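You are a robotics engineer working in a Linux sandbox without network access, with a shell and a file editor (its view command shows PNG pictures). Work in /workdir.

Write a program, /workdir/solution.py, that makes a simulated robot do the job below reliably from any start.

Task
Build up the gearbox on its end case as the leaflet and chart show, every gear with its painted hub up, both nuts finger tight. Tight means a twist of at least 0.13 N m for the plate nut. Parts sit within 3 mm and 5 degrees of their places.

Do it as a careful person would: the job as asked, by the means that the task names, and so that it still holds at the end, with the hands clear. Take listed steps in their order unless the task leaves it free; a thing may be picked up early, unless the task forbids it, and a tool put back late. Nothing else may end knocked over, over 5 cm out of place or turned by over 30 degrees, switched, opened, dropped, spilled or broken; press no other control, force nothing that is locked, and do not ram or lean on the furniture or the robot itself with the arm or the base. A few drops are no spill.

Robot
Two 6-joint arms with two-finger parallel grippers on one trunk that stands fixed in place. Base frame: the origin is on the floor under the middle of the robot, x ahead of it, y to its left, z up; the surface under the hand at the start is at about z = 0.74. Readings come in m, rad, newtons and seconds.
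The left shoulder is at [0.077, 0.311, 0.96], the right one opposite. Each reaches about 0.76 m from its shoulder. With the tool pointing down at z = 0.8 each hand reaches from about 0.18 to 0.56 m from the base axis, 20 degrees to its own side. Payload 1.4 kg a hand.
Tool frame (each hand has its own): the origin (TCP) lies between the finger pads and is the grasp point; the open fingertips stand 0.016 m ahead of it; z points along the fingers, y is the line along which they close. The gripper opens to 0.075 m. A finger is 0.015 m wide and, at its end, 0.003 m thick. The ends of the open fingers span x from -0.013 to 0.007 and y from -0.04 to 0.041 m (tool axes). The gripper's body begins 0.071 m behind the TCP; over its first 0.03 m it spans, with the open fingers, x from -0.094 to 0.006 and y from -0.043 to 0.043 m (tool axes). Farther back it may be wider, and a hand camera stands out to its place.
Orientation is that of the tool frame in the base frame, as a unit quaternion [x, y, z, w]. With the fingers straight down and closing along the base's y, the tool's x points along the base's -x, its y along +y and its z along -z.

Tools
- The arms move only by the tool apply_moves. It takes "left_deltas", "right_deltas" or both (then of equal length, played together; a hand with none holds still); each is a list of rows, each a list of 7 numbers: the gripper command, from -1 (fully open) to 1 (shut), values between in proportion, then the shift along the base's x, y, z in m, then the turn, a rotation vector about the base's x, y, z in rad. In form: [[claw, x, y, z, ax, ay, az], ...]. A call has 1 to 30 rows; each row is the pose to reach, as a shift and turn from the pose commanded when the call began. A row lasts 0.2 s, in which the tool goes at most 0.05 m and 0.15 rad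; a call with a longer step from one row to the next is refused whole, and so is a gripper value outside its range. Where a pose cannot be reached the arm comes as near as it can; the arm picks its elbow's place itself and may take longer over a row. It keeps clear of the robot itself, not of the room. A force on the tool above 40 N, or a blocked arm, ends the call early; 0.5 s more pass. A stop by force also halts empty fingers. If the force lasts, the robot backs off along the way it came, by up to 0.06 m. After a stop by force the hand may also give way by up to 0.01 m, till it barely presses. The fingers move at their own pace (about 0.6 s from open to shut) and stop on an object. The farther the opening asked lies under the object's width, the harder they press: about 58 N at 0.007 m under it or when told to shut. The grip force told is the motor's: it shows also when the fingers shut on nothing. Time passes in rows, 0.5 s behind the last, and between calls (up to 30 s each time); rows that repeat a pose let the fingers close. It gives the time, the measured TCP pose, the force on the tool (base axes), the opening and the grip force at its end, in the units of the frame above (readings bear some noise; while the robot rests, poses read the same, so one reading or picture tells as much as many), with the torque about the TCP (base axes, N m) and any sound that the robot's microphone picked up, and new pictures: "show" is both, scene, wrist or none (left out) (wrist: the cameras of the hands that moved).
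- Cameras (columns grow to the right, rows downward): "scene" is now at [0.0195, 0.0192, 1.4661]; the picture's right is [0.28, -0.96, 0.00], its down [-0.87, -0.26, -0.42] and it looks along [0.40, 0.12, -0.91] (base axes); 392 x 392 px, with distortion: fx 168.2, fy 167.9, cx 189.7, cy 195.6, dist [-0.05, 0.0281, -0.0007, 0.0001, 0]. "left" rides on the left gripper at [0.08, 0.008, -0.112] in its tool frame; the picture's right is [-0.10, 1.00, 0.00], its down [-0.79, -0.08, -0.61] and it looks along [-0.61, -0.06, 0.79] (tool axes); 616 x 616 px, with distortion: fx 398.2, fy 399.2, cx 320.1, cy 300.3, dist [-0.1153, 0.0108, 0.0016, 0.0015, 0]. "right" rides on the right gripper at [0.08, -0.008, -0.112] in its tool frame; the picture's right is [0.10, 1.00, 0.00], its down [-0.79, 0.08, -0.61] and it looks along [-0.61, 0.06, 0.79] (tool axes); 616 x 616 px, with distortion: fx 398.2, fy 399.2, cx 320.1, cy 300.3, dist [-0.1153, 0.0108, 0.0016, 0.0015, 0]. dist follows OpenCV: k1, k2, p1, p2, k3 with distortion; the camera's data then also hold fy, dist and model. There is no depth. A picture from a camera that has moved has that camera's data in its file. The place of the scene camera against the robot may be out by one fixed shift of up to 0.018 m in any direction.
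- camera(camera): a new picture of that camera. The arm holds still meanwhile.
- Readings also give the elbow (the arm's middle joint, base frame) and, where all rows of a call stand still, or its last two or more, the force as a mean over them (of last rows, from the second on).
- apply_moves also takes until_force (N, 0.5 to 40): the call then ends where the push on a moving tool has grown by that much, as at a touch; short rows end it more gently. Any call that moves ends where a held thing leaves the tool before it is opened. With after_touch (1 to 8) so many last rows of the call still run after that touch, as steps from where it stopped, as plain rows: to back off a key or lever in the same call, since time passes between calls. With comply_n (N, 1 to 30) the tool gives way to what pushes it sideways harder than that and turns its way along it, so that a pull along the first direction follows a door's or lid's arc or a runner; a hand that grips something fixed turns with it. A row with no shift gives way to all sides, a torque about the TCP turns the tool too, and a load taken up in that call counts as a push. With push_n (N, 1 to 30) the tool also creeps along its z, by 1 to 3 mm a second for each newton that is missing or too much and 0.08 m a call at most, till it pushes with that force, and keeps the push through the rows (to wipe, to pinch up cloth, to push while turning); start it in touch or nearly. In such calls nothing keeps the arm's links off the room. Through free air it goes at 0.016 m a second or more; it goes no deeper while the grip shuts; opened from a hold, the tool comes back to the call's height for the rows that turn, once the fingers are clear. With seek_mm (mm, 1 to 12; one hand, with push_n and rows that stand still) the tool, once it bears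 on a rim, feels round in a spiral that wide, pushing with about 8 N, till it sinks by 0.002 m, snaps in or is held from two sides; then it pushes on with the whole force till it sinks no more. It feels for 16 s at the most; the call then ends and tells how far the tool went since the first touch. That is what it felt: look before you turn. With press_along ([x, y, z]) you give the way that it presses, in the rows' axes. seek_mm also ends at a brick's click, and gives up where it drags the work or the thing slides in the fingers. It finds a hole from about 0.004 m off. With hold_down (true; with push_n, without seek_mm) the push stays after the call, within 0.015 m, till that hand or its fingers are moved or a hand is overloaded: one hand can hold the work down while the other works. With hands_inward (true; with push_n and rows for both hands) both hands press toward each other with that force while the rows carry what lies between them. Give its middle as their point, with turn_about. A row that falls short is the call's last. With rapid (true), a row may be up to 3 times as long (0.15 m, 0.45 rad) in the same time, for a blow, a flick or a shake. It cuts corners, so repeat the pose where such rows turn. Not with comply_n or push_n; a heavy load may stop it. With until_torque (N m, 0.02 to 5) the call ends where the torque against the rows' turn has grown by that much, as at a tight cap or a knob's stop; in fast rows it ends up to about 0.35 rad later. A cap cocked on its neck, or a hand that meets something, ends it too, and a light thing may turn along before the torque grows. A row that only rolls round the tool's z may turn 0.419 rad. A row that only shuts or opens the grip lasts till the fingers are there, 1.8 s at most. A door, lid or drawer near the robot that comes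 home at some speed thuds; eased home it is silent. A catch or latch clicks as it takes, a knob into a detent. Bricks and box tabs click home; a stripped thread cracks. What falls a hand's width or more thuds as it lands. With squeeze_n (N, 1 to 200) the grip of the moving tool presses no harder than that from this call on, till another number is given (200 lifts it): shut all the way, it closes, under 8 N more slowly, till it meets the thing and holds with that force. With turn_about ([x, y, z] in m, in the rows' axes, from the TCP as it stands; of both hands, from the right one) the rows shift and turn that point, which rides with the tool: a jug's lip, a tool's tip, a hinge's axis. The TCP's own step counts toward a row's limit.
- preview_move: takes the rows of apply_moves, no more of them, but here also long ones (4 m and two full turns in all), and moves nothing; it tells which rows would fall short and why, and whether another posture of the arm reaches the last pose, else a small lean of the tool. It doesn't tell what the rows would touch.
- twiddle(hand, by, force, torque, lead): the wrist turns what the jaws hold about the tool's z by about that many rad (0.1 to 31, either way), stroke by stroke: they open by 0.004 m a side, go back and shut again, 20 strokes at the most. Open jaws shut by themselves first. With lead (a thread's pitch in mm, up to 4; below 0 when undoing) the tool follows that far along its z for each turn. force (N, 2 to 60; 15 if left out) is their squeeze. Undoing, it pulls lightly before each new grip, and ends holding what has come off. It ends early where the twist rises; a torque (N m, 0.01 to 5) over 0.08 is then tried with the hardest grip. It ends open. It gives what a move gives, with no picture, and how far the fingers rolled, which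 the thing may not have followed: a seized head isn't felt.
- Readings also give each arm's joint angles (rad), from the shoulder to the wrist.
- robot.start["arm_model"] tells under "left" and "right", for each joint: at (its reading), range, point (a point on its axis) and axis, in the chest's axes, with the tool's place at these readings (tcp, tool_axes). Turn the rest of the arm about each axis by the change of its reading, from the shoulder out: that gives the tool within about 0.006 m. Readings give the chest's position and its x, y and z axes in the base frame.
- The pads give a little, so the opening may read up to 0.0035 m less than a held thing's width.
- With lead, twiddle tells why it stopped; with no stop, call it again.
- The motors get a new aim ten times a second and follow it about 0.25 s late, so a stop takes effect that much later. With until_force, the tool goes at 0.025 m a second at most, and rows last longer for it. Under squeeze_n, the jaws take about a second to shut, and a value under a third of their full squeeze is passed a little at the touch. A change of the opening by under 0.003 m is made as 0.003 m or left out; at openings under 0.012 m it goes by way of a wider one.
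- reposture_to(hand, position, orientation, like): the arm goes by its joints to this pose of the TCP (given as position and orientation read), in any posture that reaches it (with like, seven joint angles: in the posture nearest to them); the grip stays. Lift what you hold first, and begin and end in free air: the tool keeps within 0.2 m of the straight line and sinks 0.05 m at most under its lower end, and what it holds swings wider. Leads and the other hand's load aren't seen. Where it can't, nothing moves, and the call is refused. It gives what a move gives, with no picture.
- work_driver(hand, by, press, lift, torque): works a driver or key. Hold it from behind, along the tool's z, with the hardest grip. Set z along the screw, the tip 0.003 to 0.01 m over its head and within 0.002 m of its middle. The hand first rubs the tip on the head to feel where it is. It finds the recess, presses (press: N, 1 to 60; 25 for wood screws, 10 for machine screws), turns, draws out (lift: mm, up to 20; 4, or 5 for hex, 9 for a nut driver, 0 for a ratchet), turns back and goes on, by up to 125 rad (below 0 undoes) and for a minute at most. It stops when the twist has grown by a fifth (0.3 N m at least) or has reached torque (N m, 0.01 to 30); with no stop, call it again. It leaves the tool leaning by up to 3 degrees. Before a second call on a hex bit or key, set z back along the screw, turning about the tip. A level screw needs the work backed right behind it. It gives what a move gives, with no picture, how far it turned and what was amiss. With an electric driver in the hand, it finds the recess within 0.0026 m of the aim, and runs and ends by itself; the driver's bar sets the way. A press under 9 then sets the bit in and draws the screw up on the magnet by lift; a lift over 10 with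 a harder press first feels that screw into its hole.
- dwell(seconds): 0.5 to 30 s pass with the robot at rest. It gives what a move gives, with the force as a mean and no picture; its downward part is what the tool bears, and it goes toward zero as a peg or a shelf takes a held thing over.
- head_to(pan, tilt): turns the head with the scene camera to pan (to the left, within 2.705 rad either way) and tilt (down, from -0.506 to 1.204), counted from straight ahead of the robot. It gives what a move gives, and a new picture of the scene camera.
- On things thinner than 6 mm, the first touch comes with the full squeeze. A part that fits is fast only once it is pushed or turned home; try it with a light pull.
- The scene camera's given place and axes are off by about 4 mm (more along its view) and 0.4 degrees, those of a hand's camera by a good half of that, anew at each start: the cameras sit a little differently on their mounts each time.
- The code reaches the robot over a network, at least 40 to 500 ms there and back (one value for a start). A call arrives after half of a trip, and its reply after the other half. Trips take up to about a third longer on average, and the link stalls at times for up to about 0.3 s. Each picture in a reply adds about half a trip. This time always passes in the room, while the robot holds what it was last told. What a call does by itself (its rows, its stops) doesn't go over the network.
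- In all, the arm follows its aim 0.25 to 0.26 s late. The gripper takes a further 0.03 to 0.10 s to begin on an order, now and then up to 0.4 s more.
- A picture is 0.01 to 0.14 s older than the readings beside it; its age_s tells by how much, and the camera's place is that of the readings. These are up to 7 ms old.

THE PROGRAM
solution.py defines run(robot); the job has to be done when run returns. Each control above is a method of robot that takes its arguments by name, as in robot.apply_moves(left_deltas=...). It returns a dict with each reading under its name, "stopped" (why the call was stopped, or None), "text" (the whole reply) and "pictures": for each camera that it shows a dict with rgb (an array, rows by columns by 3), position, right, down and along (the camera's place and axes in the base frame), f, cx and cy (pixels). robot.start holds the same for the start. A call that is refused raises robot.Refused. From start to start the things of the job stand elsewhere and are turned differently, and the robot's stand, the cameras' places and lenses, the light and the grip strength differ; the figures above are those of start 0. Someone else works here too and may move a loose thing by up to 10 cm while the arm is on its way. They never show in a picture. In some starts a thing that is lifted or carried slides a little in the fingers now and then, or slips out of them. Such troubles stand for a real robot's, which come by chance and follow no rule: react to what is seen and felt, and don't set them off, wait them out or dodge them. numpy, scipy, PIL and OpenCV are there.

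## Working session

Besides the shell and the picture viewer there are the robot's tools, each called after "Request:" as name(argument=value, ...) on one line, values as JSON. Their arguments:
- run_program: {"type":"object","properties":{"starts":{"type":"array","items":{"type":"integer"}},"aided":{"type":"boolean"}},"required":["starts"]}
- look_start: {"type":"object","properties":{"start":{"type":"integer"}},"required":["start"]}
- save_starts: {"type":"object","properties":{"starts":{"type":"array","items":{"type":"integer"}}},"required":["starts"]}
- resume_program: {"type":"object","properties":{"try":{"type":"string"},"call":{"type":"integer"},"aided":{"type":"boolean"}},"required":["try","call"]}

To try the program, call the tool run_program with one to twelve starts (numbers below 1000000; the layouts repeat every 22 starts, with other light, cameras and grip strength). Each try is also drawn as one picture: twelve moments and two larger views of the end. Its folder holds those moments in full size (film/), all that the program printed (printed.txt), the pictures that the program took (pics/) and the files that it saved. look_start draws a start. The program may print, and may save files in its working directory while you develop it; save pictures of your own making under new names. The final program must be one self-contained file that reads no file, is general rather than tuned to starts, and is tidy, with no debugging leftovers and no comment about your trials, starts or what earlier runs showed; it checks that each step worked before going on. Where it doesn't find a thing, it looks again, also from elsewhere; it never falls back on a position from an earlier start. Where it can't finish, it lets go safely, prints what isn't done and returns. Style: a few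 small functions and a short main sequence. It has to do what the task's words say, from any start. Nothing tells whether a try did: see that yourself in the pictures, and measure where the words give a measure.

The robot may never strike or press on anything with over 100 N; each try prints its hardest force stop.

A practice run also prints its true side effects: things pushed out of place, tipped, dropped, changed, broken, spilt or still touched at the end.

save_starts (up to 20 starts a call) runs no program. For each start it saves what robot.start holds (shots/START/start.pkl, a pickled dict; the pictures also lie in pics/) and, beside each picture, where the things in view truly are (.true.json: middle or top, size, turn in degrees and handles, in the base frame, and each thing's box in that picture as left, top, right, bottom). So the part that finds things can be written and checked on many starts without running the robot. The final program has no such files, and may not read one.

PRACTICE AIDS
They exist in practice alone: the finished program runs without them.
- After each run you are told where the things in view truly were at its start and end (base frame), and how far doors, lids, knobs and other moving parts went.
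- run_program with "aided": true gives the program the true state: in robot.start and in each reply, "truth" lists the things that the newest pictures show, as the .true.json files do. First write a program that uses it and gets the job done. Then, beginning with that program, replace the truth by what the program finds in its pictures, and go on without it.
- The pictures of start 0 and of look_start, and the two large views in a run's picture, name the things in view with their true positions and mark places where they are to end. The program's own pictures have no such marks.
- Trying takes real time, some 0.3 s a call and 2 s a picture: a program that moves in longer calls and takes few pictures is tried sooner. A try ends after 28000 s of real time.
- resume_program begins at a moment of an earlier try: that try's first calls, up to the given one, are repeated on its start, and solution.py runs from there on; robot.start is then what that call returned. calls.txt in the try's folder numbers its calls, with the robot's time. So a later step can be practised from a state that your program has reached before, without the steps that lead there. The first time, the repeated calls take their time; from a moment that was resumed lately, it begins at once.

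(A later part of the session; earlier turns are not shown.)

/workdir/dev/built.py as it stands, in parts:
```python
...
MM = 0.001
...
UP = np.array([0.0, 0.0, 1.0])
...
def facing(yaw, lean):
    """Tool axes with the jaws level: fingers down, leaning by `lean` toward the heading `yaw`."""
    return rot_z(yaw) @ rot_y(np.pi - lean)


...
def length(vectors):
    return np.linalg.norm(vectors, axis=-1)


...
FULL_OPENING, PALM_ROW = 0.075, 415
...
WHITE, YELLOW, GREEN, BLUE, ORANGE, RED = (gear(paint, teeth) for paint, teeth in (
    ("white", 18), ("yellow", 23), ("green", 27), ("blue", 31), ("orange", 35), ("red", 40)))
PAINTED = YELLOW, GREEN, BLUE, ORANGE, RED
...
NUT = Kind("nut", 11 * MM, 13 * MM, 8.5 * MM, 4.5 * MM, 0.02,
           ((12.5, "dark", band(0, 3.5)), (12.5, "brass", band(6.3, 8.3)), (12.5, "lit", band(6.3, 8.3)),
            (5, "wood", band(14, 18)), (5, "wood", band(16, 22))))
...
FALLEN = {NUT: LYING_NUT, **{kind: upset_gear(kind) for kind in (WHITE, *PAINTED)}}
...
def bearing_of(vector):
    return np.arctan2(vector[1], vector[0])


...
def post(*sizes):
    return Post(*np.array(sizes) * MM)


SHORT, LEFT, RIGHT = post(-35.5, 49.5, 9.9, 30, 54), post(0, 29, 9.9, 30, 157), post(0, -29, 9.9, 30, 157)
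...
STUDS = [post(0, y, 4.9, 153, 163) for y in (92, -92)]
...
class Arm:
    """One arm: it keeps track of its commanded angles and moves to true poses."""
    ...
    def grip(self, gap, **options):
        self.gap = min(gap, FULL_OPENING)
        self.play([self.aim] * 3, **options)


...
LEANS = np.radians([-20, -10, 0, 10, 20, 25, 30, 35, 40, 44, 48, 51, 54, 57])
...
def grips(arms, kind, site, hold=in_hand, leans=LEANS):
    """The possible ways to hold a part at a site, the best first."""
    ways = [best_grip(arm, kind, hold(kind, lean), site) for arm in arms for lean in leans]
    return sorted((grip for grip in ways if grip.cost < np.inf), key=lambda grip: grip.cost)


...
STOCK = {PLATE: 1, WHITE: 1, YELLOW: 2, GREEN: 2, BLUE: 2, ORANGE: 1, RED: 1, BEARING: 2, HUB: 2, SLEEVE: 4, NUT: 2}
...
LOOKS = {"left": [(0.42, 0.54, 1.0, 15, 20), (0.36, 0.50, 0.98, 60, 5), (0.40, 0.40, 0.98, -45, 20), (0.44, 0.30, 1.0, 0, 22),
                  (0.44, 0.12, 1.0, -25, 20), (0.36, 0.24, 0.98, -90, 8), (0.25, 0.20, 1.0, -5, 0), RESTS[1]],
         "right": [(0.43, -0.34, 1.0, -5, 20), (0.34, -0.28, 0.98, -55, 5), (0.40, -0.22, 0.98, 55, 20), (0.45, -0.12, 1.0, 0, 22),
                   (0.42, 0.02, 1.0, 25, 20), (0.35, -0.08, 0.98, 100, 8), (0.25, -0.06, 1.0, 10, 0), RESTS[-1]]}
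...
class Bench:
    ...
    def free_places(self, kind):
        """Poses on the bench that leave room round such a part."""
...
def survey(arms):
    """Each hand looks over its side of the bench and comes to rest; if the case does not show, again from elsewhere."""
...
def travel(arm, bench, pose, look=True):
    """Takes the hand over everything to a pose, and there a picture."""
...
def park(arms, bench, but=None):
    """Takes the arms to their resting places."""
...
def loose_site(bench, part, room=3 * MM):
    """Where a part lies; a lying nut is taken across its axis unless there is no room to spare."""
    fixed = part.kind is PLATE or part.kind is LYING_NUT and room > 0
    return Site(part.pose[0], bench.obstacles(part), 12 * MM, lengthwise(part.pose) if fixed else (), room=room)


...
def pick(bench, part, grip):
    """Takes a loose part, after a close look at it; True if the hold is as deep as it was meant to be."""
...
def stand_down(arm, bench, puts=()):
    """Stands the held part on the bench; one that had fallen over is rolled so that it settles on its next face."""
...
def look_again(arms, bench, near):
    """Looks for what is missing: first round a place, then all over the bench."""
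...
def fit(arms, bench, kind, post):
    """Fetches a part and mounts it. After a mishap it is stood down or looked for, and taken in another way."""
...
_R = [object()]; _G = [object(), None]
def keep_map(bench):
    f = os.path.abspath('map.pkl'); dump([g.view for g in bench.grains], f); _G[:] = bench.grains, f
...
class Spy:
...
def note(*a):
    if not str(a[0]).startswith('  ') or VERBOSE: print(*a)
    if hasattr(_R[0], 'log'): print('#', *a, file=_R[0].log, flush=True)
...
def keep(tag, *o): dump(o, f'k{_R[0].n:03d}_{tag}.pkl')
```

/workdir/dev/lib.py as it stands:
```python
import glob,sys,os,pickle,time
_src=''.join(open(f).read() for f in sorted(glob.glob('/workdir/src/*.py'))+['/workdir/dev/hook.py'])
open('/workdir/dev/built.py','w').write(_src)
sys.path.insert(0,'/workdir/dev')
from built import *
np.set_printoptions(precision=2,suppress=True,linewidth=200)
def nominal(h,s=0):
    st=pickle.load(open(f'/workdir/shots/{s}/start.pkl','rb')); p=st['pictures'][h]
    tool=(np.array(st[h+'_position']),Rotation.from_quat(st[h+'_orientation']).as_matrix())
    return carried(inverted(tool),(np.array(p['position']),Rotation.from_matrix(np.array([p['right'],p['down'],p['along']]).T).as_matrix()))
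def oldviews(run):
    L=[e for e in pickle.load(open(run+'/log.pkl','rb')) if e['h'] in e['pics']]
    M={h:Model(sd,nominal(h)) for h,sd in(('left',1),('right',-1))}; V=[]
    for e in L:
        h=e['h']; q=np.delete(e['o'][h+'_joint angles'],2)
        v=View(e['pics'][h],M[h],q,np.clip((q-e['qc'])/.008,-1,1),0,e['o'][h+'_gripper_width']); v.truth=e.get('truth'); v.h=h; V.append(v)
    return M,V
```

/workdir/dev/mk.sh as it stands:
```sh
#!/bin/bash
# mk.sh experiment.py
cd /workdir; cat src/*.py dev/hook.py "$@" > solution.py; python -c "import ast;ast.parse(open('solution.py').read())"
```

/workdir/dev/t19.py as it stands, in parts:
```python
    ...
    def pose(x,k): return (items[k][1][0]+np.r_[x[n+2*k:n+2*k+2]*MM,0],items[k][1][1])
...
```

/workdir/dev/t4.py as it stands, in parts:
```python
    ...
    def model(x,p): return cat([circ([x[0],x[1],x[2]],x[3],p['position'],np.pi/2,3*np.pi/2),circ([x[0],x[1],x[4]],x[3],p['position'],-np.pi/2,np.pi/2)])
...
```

```bash
cd /workdir && python dev/ov.py 4 60 2 runs/032_start18/k506_see.pkl runs/035_start23/k[4-7]*_see.pkl; grep -n "^50[4-8] " -A2 runs/032_start18/log.txt | cut -c1-120; grep -n "left the tool" runs/035_start23/log.txt runs/036_start35/log.txt runs/036_start37/log.txt| cut -c1-80; ls runs/035_start23/*state* runs/036_start35/*state* runs/036_start37/*state* | tr '\n' ' '
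```

```text
926:504 1302.0 apply_moves {'right_deltas': 2, 'show': 'none'} None []
927:505 1302.8 reposture_to {'hand': 'right', 'position': [0.2667057956035587, -0.33318916335819354, 1.0037505742924397]
928:506 1307.1 apply_moves {'right_deltas': 18, 'show': 'wrist'} None []
929-#    loc 0 [ 0.  0.  0.  0. -0.  0.]
930-#    see 0.00 [0. 0. 0. 0. 0. 0.]
--
932:507 1311.1 apply_moves {'right_deltas': 16, 'show': 'wrist'} None []
933-#    loc 465 [ 0.8 -0.3  0.  -0.7 -2.6 -0.3]
934:508 1314.3 apply_moves {'right_deltas': 11, 'show': 'wrist'} None []
935-#    loc 504 [ 0.1  0.1  0.1 -0.7 -0.8 -0.3]
936-#    found nut 0.42 [ 750.4 -454.4]
runs/035_start23/log.txt:311:161 434.3 apply_moves {'right_deltas': 23, 'show': 
runs/035_start23/log.txt:832:470 1220.1 apply_moves {'left_deltas': 14, 'show': 
runs/036_start35/log.txt:101:51 186.5 apply_moves {'left_deltas': 9, 'show': 'no
runs/036_start37/log.txt:164:81 252.8 apply_moves {'left_deltas': 23, 'show': 'n
runs/036_start37/log.txt:242:120 359.0 apply_moves {'left_deltas': 18, 'show': '
runs/036_start37/log.txt:335:166 489.8 apply_moves {'left_deltas': 19, 'show': '
runs/036_start37/log.txt:381:189 549.8 apply_moves {'left_deltas': 19, 'show': '
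runs/035_start23/k018_state.pkl runs/035_start23/k032_state.pkl runs/035_start23/k045_state.pkl runs/035_start23/k058_state.pkl runs/035_start23/k078_state.pkl runs/035_start23/k094_state.pkl runs/035_start23/k107_state.pkl runs/035_start23/k119_state.pkl runs/035_start23/k151_state.pkl runs/035_start23/k190_state.pkl runs/035_start23/k204_state.pkl runs/035_start23/k218_state.pkl runs/035_start23/k235_state.pkl runs/035_start23/k261_state.pkl runs/035_start23/k274_state.pkl runs/035_start23/k286_state.pkl runs/035_start23/k299_state.pkl runs/035_start23/k328_state.pkl runs/035_start23/k356_state.pkl runs/035_start23/k443_state.pkl runs/035_start23/k763_state.pkl runs/036_start35/k018_state.pkl runs/036_start35/k031_state.pkl runs/036_start35/k361_state.pkl runs/036_start37/k018_state.pkl runs/036_start37/k075_state.pkl runs/036_start37/k101_state.pkl runs/036_start37/k114_state.pkl runs/036_start37/k138_state.pkl runs/036_start37/k160_state.pkl runs/036_start37/k184_state.pkl runs/036_start37/k566_state.pkl 
```

View /workdir/pics/m.png

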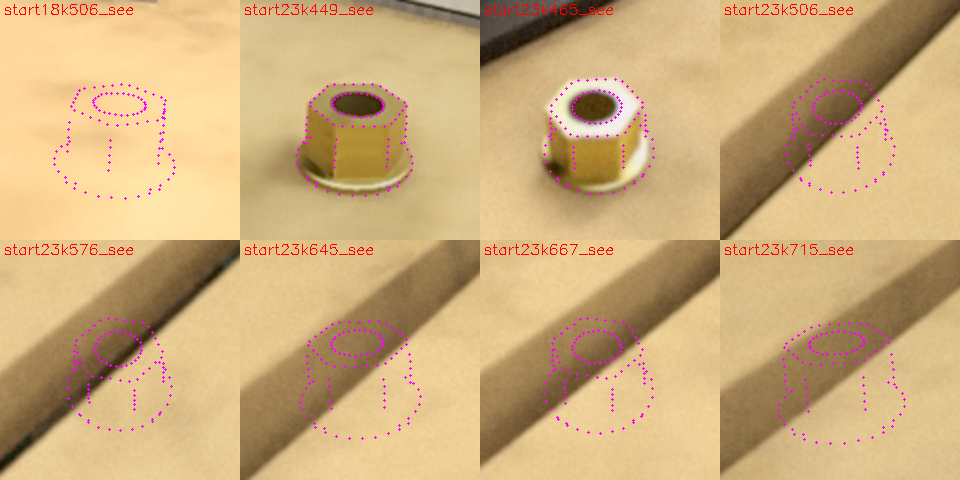

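```bash
cd /workdir && cat > dev/e9.py <<'E'
def run(robot):
    global screw, thread
    robot=_R[0]=Spy(robot)
    arms=[Arm(robot,h) for h in LOOKS]
    bench=survey(arms); keep_map(bench); keep('state',arms,bench)
    seed=int(bench.case[0][0]*1e5); rng=np.random.default_rng(seed)
    def only(kind,part):
        for p in [p for p in bench.parts if p.kind is kind and p is not part]:
            p.kind=replace(kind); STOCK[kind]-=1
    def screw(arm,bench,post):
        if post.x: return stand_down(arm,bench)
        spots=[p[0] for p in bench.free_places(replace(NUT,radius=30*MM))]
        aim=np.array([.42,-.1 if arm.side<0 else .4])+rng.normal(0,.05,2); spot=min(spots,key=lambda p:length(p[:2]-aim))
        travel(arm,bench,(spot+UP*.12,facing(bearing_of(spot-arm.model.shoulder),-.3)),look=False)
        arm.held=None; arm.grip(36*MM); arm.grip(FULL_OPENING); note('DROP',robot.n,spot*1e3)
    def thread(arm,bench,post): stand_down(arm,bench)
    try:
        G=[WHITE,*PAINTED]
        for kind in (RED,G[seed%5]):
            K=FALLEN[kind]
            ways=[(g,p) for p in bench.parts if p.kind is kind for g in grips(arms,kind,loose_site(bench,p),leans=LEANS[-2:])]
            if not ways: note('no way',kind.name); continue
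            take,part=min(ways,key=lambda w:w[0].cost); arm=take.arm; only(kind,part); park(arms,bench,but=arm)
            pick(bench,part,take); arm.held.kind=replace(K,neck=kind.neck); stand_down(arm,bench); at=bench.parts.pop().pose[0]; note('FLIPPED',kind.name,robot.n,at*1e3)
            keep('state',arms,bench)
            look_again(arms,bench,at)
            try: fit(arms,bench,kind,RIGHT); note('RIGHTED',robot.n)
            except Stuck as e: note('STUCK',e)
    except Exception: note(traceback.format_exc())
E
cat > dev/e10.py <<'E'
def run(robot):
    global screw
    robot=_R[0]=Spy(robot)
    arms=[Arm(robot,h) for h in LOOKS]
    bench=survey(arms); keep_map(bench); keep('state',arms,bench)
    seed=int(bench.case[0][0]*1e5); rng=np.random.default_rng(seed)
    def screw(arm,bench,post):
        spots=[p[0] for p in bench.free_places(replace(NUT,radius=30*MM))]
        aim=np.array([.42,-.1 if arm.side<0 else .4])+rng.normal(0,.05,2); spot=min(spots,key=lambda p:length(p[:2]-aim))
        travel(arm,bench,(spot+UP*.12,facing(bearing_of(spot-arm.model.shoulder),-.3)),look=False)
        arm.held=None; arm.grip(36*MM); arm.grip(FULL_OPENING); note('DROP',robot.n,spot*1e3)
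        for p in [p for p in bench.parts if p.kind is NUT]: p.kind=replace(NUT); STOCK[NUT]-=1
        keep('state',arms,bench)
        look_again(arms,bench,spot)
    try:
        for n in range(4): fit(arms,bench,NUT,STUDS[1])
    except Stuck as e: note('STUCK',e)
    except Exception: note(traceback.format_exc())
E
dev/mk.sh dev/e10.py
```

```text
(no output)
```

Request:
run_program(starts=[0,3,6,9,15])

```text
start 0: the program ran to its end; ended at 339 s after 104 calls; force stops 0; side effects: none; picture: runs/039_start0/film.png
truly, at the start (base frame, m): eighteen tooth gear middle [0.593, 0.49, 0.75], turned -88.0 degrees; forty tooth gear middle [0.469, 0.716, 0.75], turned -24.0 degrees; twenty-three tooth gear middle [0.406, 0.601, 0.75], turned -47.0 degrees; spacer sleeve middle [0.394, -0.055, 0.745], turned -145.0 degrees; synchro hub middle [0.575, -0.232, 0.745], turned -58.0 degrees; twenty-three tooth gear middle [0.26, 0.324, 0.75], turned 103.0 degrees; thirty-five tooth gear middle [0.306, 0.508, 0.75], turned 41.0 degrees; spacer sleeve middle [0.268, -0.258, 0.745], turned 68.0 degrees; spacer sleeve middle [0.394, -0.133, 0.745], turned 134.0 degrees; twenty-seven tooth gear middle [0.291, 0.631, 0.75], turned 57.0 degrees; thirty-one tooth gear middle [0.413, 0.49, 0.75], turned 100.0 degrees; spacer sleeve middle [0.258, 0.039, 0.745], turned 49.0 degrees; synchro hub middle [0.26, -0.166, 0.745], turned -34.0 degrees; thirty-one tooth gear middle [0.566, 0.388, 0.75], turned 22.0 degrees; twenty-seven tooth gear middle [0.436, 0.395, 0.75], turned 158.0 degrees; sealed bearing middle [0.361, -0.214, 0.746], turned -64.0 degrees
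truly, at the end (base frame, m): eighteen tooth gear middle [0.593, 0.49, 0.75], turned -88.0 degrees; forty tooth gear middle [0.469, 0.716, 0.75], turned -24.0 degrees; twenty-three tooth gear middle [0.406, 0.601, 0.75], turned -47.0 degrees; spacer sleeve middle [0.394, -0.055, 0.745], turned -145.0 degrees; synchro hub middle [0.575, -0.232, 0.745], turned -58.0 degrees; twenty-three tooth gear middle [0.26, 0.324, 0.75], turned 103.0 degrees; thirty-five tooth gear middle [0.306, 0.508, 0.75], turned 41.0 degrees; spacer sleeve middle [0.268, -0.258, 0.745], turned 68.0 degrees; spacer sleeve middle [0.394, -0.133, 0.745], turned 134.0 degrees; twenty-seven tooth gear middle [0.291, 0.631, 0.75], turned 57.0 degrees; thirty-one tooth gear middle [0.413, 0.49, 0.75], turned 100.0 degrees; spacer sleeve middle [0.258, 0.039, 0.745], turned 49.0 degrees; synchro hub middle [0.26, -0.166, 0.745], turned -34.0 degrees; thirty-one tooth gear middle [0.566, 0.388, 0.75], turned 22.0 degrees; twenty-seven tooth gear middle [0.436, 0.395, 0.75], turned 158.0 degrees; sealed bearing middle [0.361, -0.214, 0.746], turned -64.0 degrees
  ! 25 ['heard: thud']
DROP 26 [350. 425. 740.]
  ! 55 ['heard: thud']
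DROP 56 [300. 400. 740.]
DROP 92 [500. 450. 740.]
DROP 102 [500. 450. 740.]

start 3: the program ran to its end; ended at 497 s after 162 calls; force stops 0; side effects: none; picture: runs/039_start3/film.png
truly, at the start (base frame, m): eighteen tooth gear middle [0.677, 0.279, 0.75], turned -100.0 degrees; forty tooth gear middle [0.609, 0.517, 0.75], turned 58.0 degrees; twenty-three tooth gear middle [0.499, 0.561, 0.75], turned -61.0 degrees; spacer sleeve middle [0.496, -0.074, 0.745], turned 110.0 degrees; synchro hub middle [0.531, -0.258, 0.745], turned -105.0 degrees; twenty-three tooth gear middle [0.434, 0.281, 0.75], turned -118.0 degrees; thirty-five tooth gear middle [0.401, 0.377, 0.75], turned 33.0 degrees; spacer sleeve middle [0.356, -0.102, 0.745], turned 82.0 degrees; spacer sleeve middle [0.358, 0.043, 0.745], turned 150.0 degrees; twenty-seven tooth gear middle [0.384, 0.479, 0.75], turned 57.0 degrees; thirty-one tooth gear middle [0.558, 0.402, 0.75], turned 116.0 degrees; spacer sleeve middle [0.355, -0.383, 0.745], turned 8.0 degrees; synchro hub middle [0.529, -0.37, 0.745], turned -134.0 degrees; thirty-one tooth gear middle [0.692, 0.157, 0.75], turned -165.0 degrees; twenty-seven tooth gear middle [0.569, 0.303, 0.75], turned 174.0 degrees; sealed bearing middle [0.381, -0.226, 0.746], turned -178.0 degrees
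truly, at the end (base frame, m): eighteen tooth gear middle [0.677, 0.279, 0.75], turned -100.0 degrees; forty tooth gear middle [0.609, 0.517, 0.75], turned 58.0 degrees; twenty-three tooth gear middle [0.499, 0.561, 0.75], turned -61.0 degrees; spacer sleeve middle [0.496, -0.074, 0.745], turned 110.0 degrees; synchro hub middle [0.531, -0.258, 0.745], turned -105.0 degrees; twenty-three tooth gear middle [0.434, 0.281, 0.75], turned -118.0 degrees; thirty-five tooth gear middle [0.401, 0.377, 0.75], turned 33.0 degrees; spacer sleeve middle [0.356, -0.102, 0.745], turned 82.0 degrees; spacer sleeve middle [0.358, 0.043, 0.745], turned 150.0 degrees; twenty-seven tooth gear middle [0.384, 0.479, 0.75], turned 57.0 degrees; thirty-one tooth gear middle [0.558, 0.402, 0.75], turned 116.0 degrees; spacer sleeve middle [0.355, -0.383, 0.745], turned 8.0 degrees; synchro hub middle [0.529, -0.37, 0.745], turned -134.0 degrees; thirty-one tooth gear middle [0.692, 0.157, 0.75], turned -165.0 degrees; twenty-seven tooth gear middle [0.569, 0.303, 0.75], turned 174.0 degrees; sealed bearing middle [0.381, -0.226, 0.746], turned -178.0 degrees
DROP 26 [475. 375. 740.]
Trying again: the nut is not where it seemed to be
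DROP 62 [450. 450. 740.]
  ! 81 ['heard: thud']
DROP 82 [350. 300. 740.]
Trying again: the lying nut is not where it seemed to be
  ! 159 ['heard: thud']
DROP 160 [350. 300. 740.]

start 6: the program ran to its end; ended at 245 s after 50 calls; force stops 0; side effects: none; picture: runs/039_start6/film.png
truly, at the start (base frame, m): eighteen tooth gear middle [0.442, 0.552, 0.75], turned 156.0 degrees; forty tooth gear middle [0.282, 0.72, 0.75], turned -113.0 degrees; twenty-three tooth gear middle [0.357, 0.512, 0.75], turned 105.0 degrees; spacer sleeve middle [0.55, 0.098, 0.745], turned 18.0 degrees; synchro hub middle [0.567, -0.283, 0.745], turned -80.0 degrees; twenty-three tooth gear middle [0.272, 0.348, 0.75], turned 20.0 degrees; thirty-five tooth gear middle [0.255, 0.498, 0.75], turned -69.0 degrees; spacer sleeve middle [0.303, -0.096, 0.745], turned 84.0 degrees; spacer sleeve middle [0.259, -0.168, 0.745], turned 173.0 degrees; twenty-seven tooth gear middle [0.322, 0.613, 0.75], turned 100.0 degrees; thirty-one tooth gear middle [0.53, 0.396, 0.75], turned 64.0 degrees; spacer sleeve middle [0.612, -0.127, 0.745], turned -158.0 degrees; synchro hub middle [0.492, -0.094, 0.745], turned 109.0 degrees; thirty-one tooth gear middle [0.56, 0.174, 0.75], turned 21.0 degrees; twenty-seven tooth gear middle [0.421, 0.43, 0.75], turned 133.0 degrees; sealed bearing middle [0.481, -0.174, 0.746], turned -3.0 degrees
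truly, at the end (base frame, m): eighteen tooth gear middle [0.442, 0.552, 0.75], turned 156.0 degrees; forty tooth gear middle [0.282, 0.72, 0.75], turned -113.0 degrees; twenty-three tooth gear middle [0.357, 0.512, 0.75], turned 105.0 degrees; spacer sleeve middle [0.55, 0.098, 0.745], turned 18.0 degrees; synchro hub middle [0.567, -0.283, 0.745], turned -80.0 degrees; twenty-three tooth gear middle [0.272, 0.348, 0.75], turned 20.0 degrees; thirty-five tooth gear middle [0.255, 0.498, 0.75], turned -69.0 degrees; spacer sleeve middle [0.303, -0.096, 0.745], turned 84.0 degrees; spacer sleeve middle [0.259, -0.168, 0.745], turned 173.0 degrees; twenty-seven tooth gear middle [0.322, 0.613, 0.75], turned 100.0 degrees; thirty-one tooth gear middle [0.53, 0.396, 0.75], turned 64.0 degrees; synchro hub middle [0.492, -0.094, 0.745], turned 109.0 degrees; thirty-one tooth gear middle [0.56, 0.174, 0.75], turned 21.0 degrees; twenty-seven tooth gear middle [0.421, 0.43, 0.75], turned 133.0 degrees; sealed bearing middle [0.481, -0.174, 0.746], turned -3.0 degrees; sealed bearing middle [0.572, -0.194, 0.746], turned -7.0 degrees
  ! 25 ['heard: thud']
DROP 26 [350. 400. 740.]
STUCK the nut cannot be brought to its place

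start 9: the program ran to its end; ended at 573 s after 165 calls; force stops 0; side effects: none; picture: runs/039_start9/film.png
truly, at the start (base frame, m): eighteen tooth gear middle [0.688, 0.424, 0.75], turned -87.0 degrees; forty tooth gear middle [0.62, 0.515, 0.75], turned 107.0 degrees; twenty-three tooth gear middle [0.488, 0.517, 0.75], turned 113.0 degrees; spacer sleeve middle [0.502, -0.068, 0.745], turned -82.0 degrees; synchro hub middle [0.651, -0.283, 0.745], turned 39.0 degrees; twenty-three tooth gear middle [0.378, 0.297, 0.75], turned 25.0 degrees; thirty-five tooth gear middle [0.415, 0.394, 0.75], turned 166.0 degrees; spacer sleeve middle [0.569, -0.231, 0.745], turned -140.0 degrees; spacer sleeve middle [0.347, -0.185, 0.745], turned -106.0 degrees; twenty-seven tooth gear middle [0.412, 0.55, 0.75], turned 89.0 degrees; thirty-one tooth gear middle [0.635, 0.342, 0.75], turned 73.0 degrees; spacer sleeve middle [0.4, -0.423, 0.745], turned 67.0 degrees; synchro hub middle [0.463, -0.307, 0.745], turned 111.0 degrees; thirty-one tooth gear middle [0.647, 0.18, 0.75], turned -163.0 degrees; twenty-seven tooth gear middle [0.54, 0.341, 0.75], turned 172.0 degrees; sealed bearing middle [0.367, 0.082, 0.746], turned 42.0 degrees
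truly, at the end (base frame, m): eighteen tooth gear middle [0.688, 0.424, 0.75], turned -87.0 degrees; forty tooth gear middle [0.62, 0.515, 0.75], turned 107.0 degrees; twenty-three tooth gear middle [0.488, 0.517, 0.75], turned 113.0 degrees; spacer sleeve middle [0.502, -0.068, 0.745], turned -82.0 degrees; synchro hub middle [0.651, -0.283, 0.745], turned 39.0 degrees; twenty-three tooth gear middle [0.377, 0.297, 0.75], turned 25.0 degrees; thirty-five tooth gear middle [0.415, 0.394, 0.75], turned 166.0 degrees; spacer sleeve middle [0.569, -0.231, 0.745], turned -140.0 degrees; spacer sleeve middle [0.347, -0.186, 0.745], turned -105.0 degrees; twenty-seven tooth gear middle [0.412, 0.55, 0.75], turned 89.0 degrees; thirty-one tooth gear middle [0.635, 0.342, 0.75], turned 73.0 degrees; spacer sleeve middle [0.4, -0.423, 0.745], turned 67.0 degrees; synchro hub middle [0.463, -0.307, 0.745], turned 111.0 degrees; thirty-one tooth gear middle [0.647, 0.18, 0.75], turned -163.0 degrees; twenty-seven tooth gear middle [0.54, 0.341, 0.75], turned 172.0 degrees; sealed bearing middle [0.367, 0.082, 0.746], turned 42.0 degrees
DROP 26 [ 400. -150.  740.]
DROP 64 [450. 300. 740.]
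Trying again: the lying nut is not where it seemed to be
Trying again: the upset nut is not where it seemed to be
Trying again: the lying nut is not where it seemed to be
STUCK the nut cannot be brought to its place

start 15: the program ran to its end; ended at 646 s after 185 calls; force stops 0; side effects: none; picture: runs/039_start15/film.png
truly, at the start (base frame, m): eighteen tooth gear middle [0.548, 0.486, 0.75], turned 29.0 degrees; forty tooth gear middle [0.526, 0.64, 0.75], turned 20.0 degrees; twenty-three tooth gear middle [0.4, 0.579, 0.75], turned -46.0 degrees; spacer sleeve middle [0.239, 0.19, 0.745], turned 25.0 degrees; synchro hub middle [0.418, -0.247, 0.745], turned 81.0 degrees; twenty-three tooth gear middle [0.271, 0.315, 0.75], turned 145.0 degrees; thirty-five tooth gear middle [0.305, 0.519, 0.75], turned 150.0 degrees; spacer sleeve middle [0.618, -0.051, 0.745], turned -52.0 degrees; spacer sleeve middle [0.355, -0.177, 0.745], turned -161.0 degrees; twenty-seven tooth gear middle [0.288, 0.657, 0.75], turned -101.0 degrees; thirty-one tooth gear middle [0.421, 0.489, 0.75], turned 106.0 degrees; synchro hub middle [0.559, 0.158, 0.745], turned -73.0 degrees; thirty-one tooth gear middle [0.52, 0.262, 0.75], turned -131.0 degrees; twenty-seven tooth gear middle [0.468, 0.383, 0.75], turned -106.0 degrees; sealed bearing middle [0.291, -0.253, 0.746], turned -45.0 degrees; sealed bearing middle [0.54, 0.079, 0.746], turned 121.0 degrees
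truly, at the end (base frame, m): eighteen tooth gear middle [0.548, 0.486, 0.75], turned 29.0 degrees; forty tooth gear middle [0.526, 0.64, 0.75], turned 20.0 degrees; twenty-three tooth gear middle [0.4, 0.579, 0.75], turned -46.0 degrees; synchro hub middle [0.418, -0.247, 0.745], turned 81.0 degrees; twenty-three tooth gear middle [0.271, 0.315, 0.75], turned 145.0 degrees; thirty-five tooth gear middle [0.305, 0.519, 0.75], turned 150.0 degrees; spacer sleeve middle [0.355, -0.177, 0.745], turned -161.0 degrees; twenty-seven tooth gear middle [0.288, 0.657, 0.75], turned -101.0 degrees; thirty-one tooth gear middle [0.421, 0.489, 0.75], turned 106.0 degrees; spacer sleeve middle [0.296, -0.047, 0.745], turned -122.0 degrees; synchro hub middle [0.559, 0.158, 0.745], turned -73.0 degrees; thirty-one tooth gear middle [0.52, 0.262, 0.75], turned -131.0 degrees; twenty-seven tooth gear middle [0.468, 0.383, 0.75], turned -106.0 degrees; sealed bearing middle [0.291, -0.253, 0.746], turned -45.0 degrees; sealed bearing middle [0.54, 0.079, 0.746], turned 121.0 degrees; bearing plate middle [0.444, 0.005, 0.745], turned 0.0 degrees
DROP 26 [ 400. -100.  740.]
Trying again: the nut is not where it seemed to be
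  ! 93 ['heard: thud']
DROP 94 [350. 425. 740.]
Trying again: the nut is not where it seemed to be
  ! 149 ['heard: thud']
DROP 150 [350. 400. 740.]
Trying again: the nut is not where it seemed to be
Trying again: the left arm has no free way
  ! 182 ['heard: thud']
DROP 183 [350. 425. 740.]
```

```bash
cd /workdir && cat > dev/lg2.sh <<'E'
#!/bin/bash
# condensed notes
grep "^#" /workdir/runs/$1/log.txt | grep -v "loc \|poise\|landed\|room" | awk '/found/{n++; if(n>1) next} !/found/{n=0} {print}' | sed 's/  */ /g' | cut -c1-${2:-90}
E
chmod +x dev/lg2.sh; for s in 0 3 9 15; do echo == $s; dev/lg2.sh 039_start$s | grep -v found | sed 's/down \[.*\] width \([0-9.]*\).*/w \1/; s/\(see [^[]*\[[^ ]* *[^ ]* *[^ ]*\).*/\1/' | tr '\n' ' ' | sed 's/# DROP/\nDROP/g'; echo; done; grep -A100 DROP runs/039_start6/log.txt | grep found | head -20
```

```text
== 0
# > nut left True cost 0.4 [ 20. -47.9] [396.3 14.2] # see 0.82 nut [ 0.5 -0.5 # w 15.9 
DROP 26 [350. 425. 740.] # > nut left True cost 0.8 [20. 75.] [246.4 377.3] # see 0.74 upset nut [ -0.2 -1. # > nut left False cost 15.4 [54. 82.3] [246.2 376.3] # see 0.75 upset nut [-0.7 -2.1 -0.8 # w 21.5 # stand nut [275.1 172.2 762.9] [-31.5 -90.2] # > nut left True cost 0.5 [ 20. -60.4] [278. 171.8] # see 0.68 lying nut [ 4.5 8.2 # > nut left False cost 2.8 [ 40. 272.3] [282.5 180. ] # see 0.63 lying nut [ -1. -0.2 # w 21.7 # stand nut [278.3 424.9 761.1] [-31.5 0. ] # > nut left True cost 0.6 [20. 60.] [277.3 425.3] # see 0.87 nut [ 6.2 0. # w 18.3 
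DROP 56 [300. 400. 740.] # > nut left False cost 1.5 [-20. 62.1] [221.2 373.9] # see 0.82 upset nut [-0.4 0.7 -0.8 # > nut left False cost 16.7 [-20. 62.4] [220.8 374.6] # see 0.85 upset nut [ -0.1 0.1 # w 21.5 # stand nut [370.7 53.4 762. ] [ 54.4 -38.4] # > nut left True cost 0.4 [ 20. -45.9] [375.4 49.7] # see 0.65 lying nut [ 1.5 -3.9 # > nut right False cost 3.6 [-20. -35.1] [376.9 45.8] # see 0.79 lying nut [ 0.8 -0.6 # w 18.3 # stand nut [447.1 24.9 759.5] [54.4 0. ] # > nut left True cost 0.4 [ 20. -34.8] [451.1 28.1] # see 0.89 nut [ 1.7 -0.5 # w 15.9 
DROP 92 [500. 450. 740.] # > nut left True cost 0.4 [20. 12.] [470.3 444.9] # see 0.95 nut [ 1.7 0.3 # w 16.1 
DROP 102 [500. 450. 740.] 
== 3
# > nut left True cost 1.1 [ 35. -48.2] [ 440.2 -124.9] # see 0.86 nut [ -0.1 0. # w 16.0 
DROP 26 [475. 375. 740.] # > nut left True cost 1.2 [35. -4.5] [438.6 370. ] # see 0.30 None None # Trying again: the nut is not where it seemed to be # > nut left True cost 1.1 [35. 0.9] [504.5 307.2] # see 0.73 upset nut [ -2.3 -0.4 # > nut left False cost 13.9 [54. 0.9] [502.2 306.7] # see 0.73 upset nut [-1.4 1.4 -0.6 # w 21.8 # stand nut [350.4 194. 761. ] [-31.5 -86.5] # > nut left True cost 1.1 [ 35. -19.4] [351.6 197.4] # see 0.65 lying nut [ 0.8 9.5 # > nut left False cost 2.8 [ 44. 269.1] [352.4 206.9] # see 0.72 lying nut [-3. -0.2 1.4 # w 21.5 # stand nut [328. 550. 761.3] [-31.5 0. ] # > nut left True cost 1.1 [35. 43.2] [325.3 548.8] # see 0.85 nut [ 0.2 -1.5 # w 16.0 
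DROP 62 [450. 450. 740.] # > nut left False cost 4.3 [-20. 0.] [418. 439.1] # see 0.64 lying nut [ -1.2 -4. # w 18.3 # stand nut [368.5 200.1 761.4] [54.4 0. ] # > nut left True cost 1.1 [ 35. -18.] [375.5 197.3] # see 0.83 nut [ 1.7 -1. # w 16.0 
DROP 82 [350. 300. 740.] # > nut right False cost 0.6 [ 35.5 -35.1] [ 509. -221.6] # see 0.30 None None # Trying again: the lying nut is not where it seemed to be # > nut left True cost 1.6 [30. 58.5] [296.6 293.7] # see 0.71 upset nut [ -3.2 -1.1 # > nut right False cost 14.0 [54. 68.5] [293.4 292.6] # see 0.54 upset nut [-1. 0.1 1.2 # w 21.5 # stand nut [352.9 -2.2 761.5] [-31.5 -36.5] # > nut left True cost 1.1 [ 35. -46.1] [350.1 -1.5] # see 0.73 lying nut [ -8.4 4.2 # > nut left False cost 1.6 [ 51. 318.9] [341.7 2.7] # see 0.80 lying nut [ 1.3 1. # w 21.8 # stand nut [328.1 550. 761. ] [-31.5 0. ] # > nut left True cost 1.1 [35. 43.1] [325.5 548.6] # see 0.85 nut [ -0.5 0.6 # w 16.0 
DROP 160 [350. 300. 740.] 
== 9
# > nut right True cost 2.4 [ 35. -18.6] [ 485.1 -443.5] # see 0.91 nut [ -2.2 0.8 # w 15.8 
DROP 26 [ 400. -150. 740.] # > nut left True cost 1.6 [ 35. -104.] [ 340.9 -167.8] # see 0.55 upset nut [ 0.2 0.5 # > nut left False cost 14.3 [ 54. -81.5] [ 341.1 -167.2] # see 0.52 upset nut [ 1.3 0.3 # w 22.0 # stand nut [350.8 219.7 761.6] [-31.5 -82. ] # > nut left True cost 1.3 [ 35. -14.7] [350.1 223.9] # see 0.66 lying nut [ 3.1 8.1 # > nut left False cost 2.7 [ 51. 272.7] [353.2 232. ] # see 0.67 lying nut [-5.9 -0.3 0.2 # w 21.6 # stand nut [352.8 474.9 761. ] [-31.5 0. ] # > nut left True cost 1.3 [35. 30.9] [351.5 474.7] # see 0.86 nut [ 1.7 1.5 # w 15.8 
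DROP 64 [450. 300. 740.] # > nut right False cost 3.0 [41.5 79.1] [415.7 15.6] # see 0.30 None None # Trying again: the lying nut is not where it seemed to be # > nut left True cost 1.4 [35. 15.4] [404.1 302.3] # see 0.56 upset nut [ -0.7 -0.4 # > nut left False cost 14.5 [54. 15.3] [403.4 302. ] # see 0.30 nut [ 0.4 0. # > nut left True cost 1.4 [35. 15.3] [403.8 302. ] # see 0.59 upset nut [-1.4 -0.5 0.9 # > nut left False cost 14.6 [54. 15.2] [402.4 301.5] # see 0.53 nut [ 11.2 3.4 # > nut left True cost 1.2 [35. 0.8] [413.7 304.9] # see 0.53 upset nut [-10.3 -3. 0.4 # > nut left False cost 14.5 [54. 15.3] [403.4 302. ] # see 0.40 nut [ 2.2 0.7 # > nut left True cost 1.4 [35. 15.4] [405.6 302.7] # see 0.60 upset nut [ 0.3 -0.2 # > nut left False cost 14.7 [54. 15.4] [406. 302.5] # see 0.38 nut [ 1.9 0.7 # > nut left True cost 1.3 [35. 15.5] [407.9 303.1] # see 0.57 upset nut [ 0.2 0.1 # > nut left False cost 14.7 [51. 15.5] [408.1 303.2] # see 0.37 nut [ 0.2 0.3 # > nut left True cost 1.3 [35. 15.6] [408.3 303.5] # see 0.60 upset nut [ -0.6 -0.4 # > nut left False cost 14.7 [51. 15.5] [407.6 303.1] # see 0.38 nut [ 1.7 1. # > nut left True cost 1.3 [35. 15.7] [409.3 304.1] # see 0.57 upset nut [-5. -0.7 -0.7 # > nut left False cost 15.3 [51. 15.6] [404.3 303.3] # see 0.30 None None # Trying again: the upset nut is not where it seemed to be # > nut right False cost 0.6 [38.5 30.2] [ 578.2 -159.3] # see 0.30 None None # Trying again: the lying nut is not where it seemed to be # > nut left False cost 0.1 [20. 15.3] [404.2 302.1] # see 0.64 upset nut [ -0.4 -0.4 # > nut left False cost 15.2 [48. 15.3] [403.8 301.7] # see 0.48 nut [ 1.3 0.3 # > nut left False cost 0.1 [20. 15.3] [405.1 302. ] # see 0.64 upset nut [ -1.5 -0.3 # > nut left False cost 15.2 [48. 15.3] [403.6 301.7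] # see 0.40 nut [-2.7 -0.4 1.2 # > nut left False cost 0.4 [20. 15.2] [400.9 301.3] # see 0.66 upset nut [ 1.6 0.1 # STUCK the nut cannot be brought to its place 
== 15
# > nut right True cost 2.5 [35. 18.7] [ 542.4 -136.3] # see 0.88 nut [ 0.9 0.3 # w 15.9 
DROP 26 [ 400. -100. 740.] # > nut left True cost 0.4 [ 20. -52.] [ 380.9 -110.4] # see 0.68 upset nut [ 0.8 -1.3 # > nut left False cost 14.2 [ 51. -52.] [ 381.7 -111.7] # see 0.37 nut [-1.4 2. 1. # > nut left True cost 0.4 [ 20. -52.] [ 380.3 -109.7] # see 0.65 upset nut [ 0.9 -1.6 # > nut left False cost 14.2 [ 51. -52.] [ 381.1 -111.3] # see 0.33 nut [ -0.6 1.1 # > nut left True cost 0.4 [ 20. -52.] [ 380.5 -110.1] # see 0.61 upset nut [ 0.5 -1.1 # > nut left False cost 14.2 [ 51. -52.] [ 380.9 -111.2] # see 0.36 nut [ 1.1 -1.2 # > nut left True cost 0.4 [ 20. -52.] [ 382. -112.4] # see 0.62 upset nut [ 0. 0.3 # > nut left False cost 14.2 [ 51. -52.] [ 382.1 -112.1] # see 0.35 nut [ -0.1 0.9 # > nut left True cost 0.4 [ 20. -51.9] [ 382. -111.2] # see 0.67 upset nut [-0.2 -0.7 0.1 # > nut left False cost 14.2 [ 51. -52.] [ 381.7 -111.9] # see 0.34 nut [ -0.6 1.8 # > nut left True cost 0.4 [ 20. -51.9] [ 381.2 -110.1] # see 0.66 upset nut [ 0.5 -1.7 # > nut left False cost 14.2 [ 51. -52.] [ 381.7 -111.8] # see 0.36 nut [ -0.5 1.3 # > nut left True cost 0.4 [ 20. -52.] [ 381.2 -110.5] # see 0.64 upset nut [ 0.4 -1.1 # > nut left False cost 14.2 [ 51. -52.] [ 381.5 -111.6] # see 0.63 upset nut [ -0.1 0.4 # w 21.8 # stand nut [250.8 120.4 761.5] [-31.5 -80.1] # > nut left True cost 0.5 [ 20. -72.6] [251.4 124. ] # see 0.30 None None # Trying again: the nut is not where it seemed to be # > nut left True cost 0.6 [ 20. -77.] [246.9 145.7] # see 0.61 upset nut [-0.1 -0.7 0. # > nut right False cost 14.3 [51. 82.2] [246.9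 145.1] # see 0.73 upset nut [ 0.1 2.6 # w 21.8 # stand nut [353.8 -52.6 761. ] [-31.5 -34.2] # > nut left True cost 0.4 [ 20. -50.3] [350.4 -49.8] # see 0.82 lying nut [ -4.2 4.2 # > nut left False cost 4.2 [ 30. 332.9] [346.2 -45.6] # see 0.77 lying nut [ 0.9 0.4 # w 21.5 # stand nut [301.9 400. 761.4] [-31.5 0. ] # > nut left True cost 0.5 [20. 45.] [302.8 400.5] # see 0.86 nut [ 9.8 -2.9 # > nut left True cost 0.4 [20. 36.1] [312.6 397.6] # see 0.91 nut [ 0.8 0.3 # w 15.9 
DROP 94 [350. 425. 740.] # > nut left False cost 3.2 [-20. 0.] [250.2 376.3] # see 0.64 lying nut [ 0.9 -7.1 # > nut left False cost 12.4 [-10. 24.3] [251.2 369.2] # see 0.79 lying nut [-0.2 0. -0.6 # w 21.5 # stand nut [304.3 400. 761. ] [-31.5 0. ] # > nut left True cost 0.5 [20. 44.9] [303. 400.1] # see 0.70 lying nut [ -10.4 0.6 # > nut left False cost 9.0 [0. 1.4] [292.6 400.7] # see 0.67 lying nut [ 0.6 -1.1 # w 21.5 # stand nut [301. 400.1 761. ] [-31.5 0. ] # > nut left True cost 0.5 [20. 45.2] [302.4 401.3] # see 0.30 None None # Trying again: the nut is not where it seemed to be # > nut left True cost 0.5 [20. 62.3] [276.1 399.9] # see 0.66 upset nut [ 0.9 1.4 # > nut left False cost 15.3 [51. 77.5] [277. 401.3] # see 0.56 upset nut [ -1. -2.1 # w 21.8 # stand nut [251. 96.1 761.6] [-31.5 -76.5] # > nut left True cost 0.5 [ 20. -76.9] [248.1 98.9] # see 0.84 lying nut [ -3.4 7.1 # > nut left False cost 2.7 [ 44. 281.] [244.7 106. ] # see 0.69 lying nut [ 1.8 -0.5 # w 21.5 # stand nut [303.3 400. 761. ] [-31.5 0. ] # > nut left True cost 0.5 [20. 45.1] [301.4 400.7] # see 0.92 nut [ 0.4 0.7 # w 15.9 
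DROP 150 [350. 400. 740.] # > nut left False cost 3.2 [-20. 0.] [261.5 373.5] # see 0.81 nut [ -1.2 0.5 # > nut left True cost 0.6 [20. 72.8] [260.3 374. ] # see 0.30 None None # Trying again: the nut is not where it seemed to be # > nut left True cost 0.5 [20. 62.] [278.7 436.6] # see 0.90 nut [ 0.7 -0.3 # w 15.9 # Trying again: the left arm has no free way # stand nut [273.3 77.9 760. ] [ 19.5 -61.3] # > nut left True cost 0.6 [ 10. -54.2] [274.1 73.1] # see 0.84 nut [ -0.7 4.2 # w 15.9 
DROP 183 [350. 425. 740.] 
#    found nut 0.42 [284.8 385.2 740. ]
#    found lying nut 0.37 [679.5 201.8 740. ]
```

```bash
cd /workdir && grep -A100 DROP runs/039_start6/log.txt | grep "^#" | grep -v loc | head -12 | cut -c1-140; ls runs/039_start6/*see* | sed -n 2,5p; python dev/ov.py 4 45 3 $(ls runs/039_start6/*see* | sed -n 2,5p) $(ls runs/039_start9/*see* | sed -n '7,9p;11p') $(ls runs/039_start15/*see* | sed -n '3p') $(ls runs/039_start15/*see* | tail -4 | head -3)
```

```text
# DROP 26 [350. 400. 740.]
#    found nut 0.42 [284.8 385.2 740. ]
#    found lying nut 0.37 [679.5 201.8 740. ]
#   > nut left True cost 0.6 [20.  73.3] [284.8 385.2]
#    see 0.60 upset nut [ -0.3  -0.7   0.8   0.   -0.  -26. ]
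#   > nut left False cost 15.5 [54.  73.1] [284.5 384.5]
#    see 0.39 nut [ 0.3  1.  -0.4 -0.   0.  -9.5]
#   > nut left True cost 0.6 [20.  73.3] [284.8 385.5]
#    see 0.57 upset nut [  0.7   1.5  -2.   -0.    0.  -12.3]
#   > nut left False cost 15.5 [51.  73.6] [285.5 387. ]
#    see 0.39 nut [ 0.9  1.9 -1.7  0.   0.  58.1]
#   > nut left True cost 0.6 [20.  66.4] [286.4 388.9]
runs/039_start6/k029_see.pkl
runs/039_start6/k030_see.pkl
runs/039_start6/k031_see.pkl
runs/039_start6/k032_see.pkl
```

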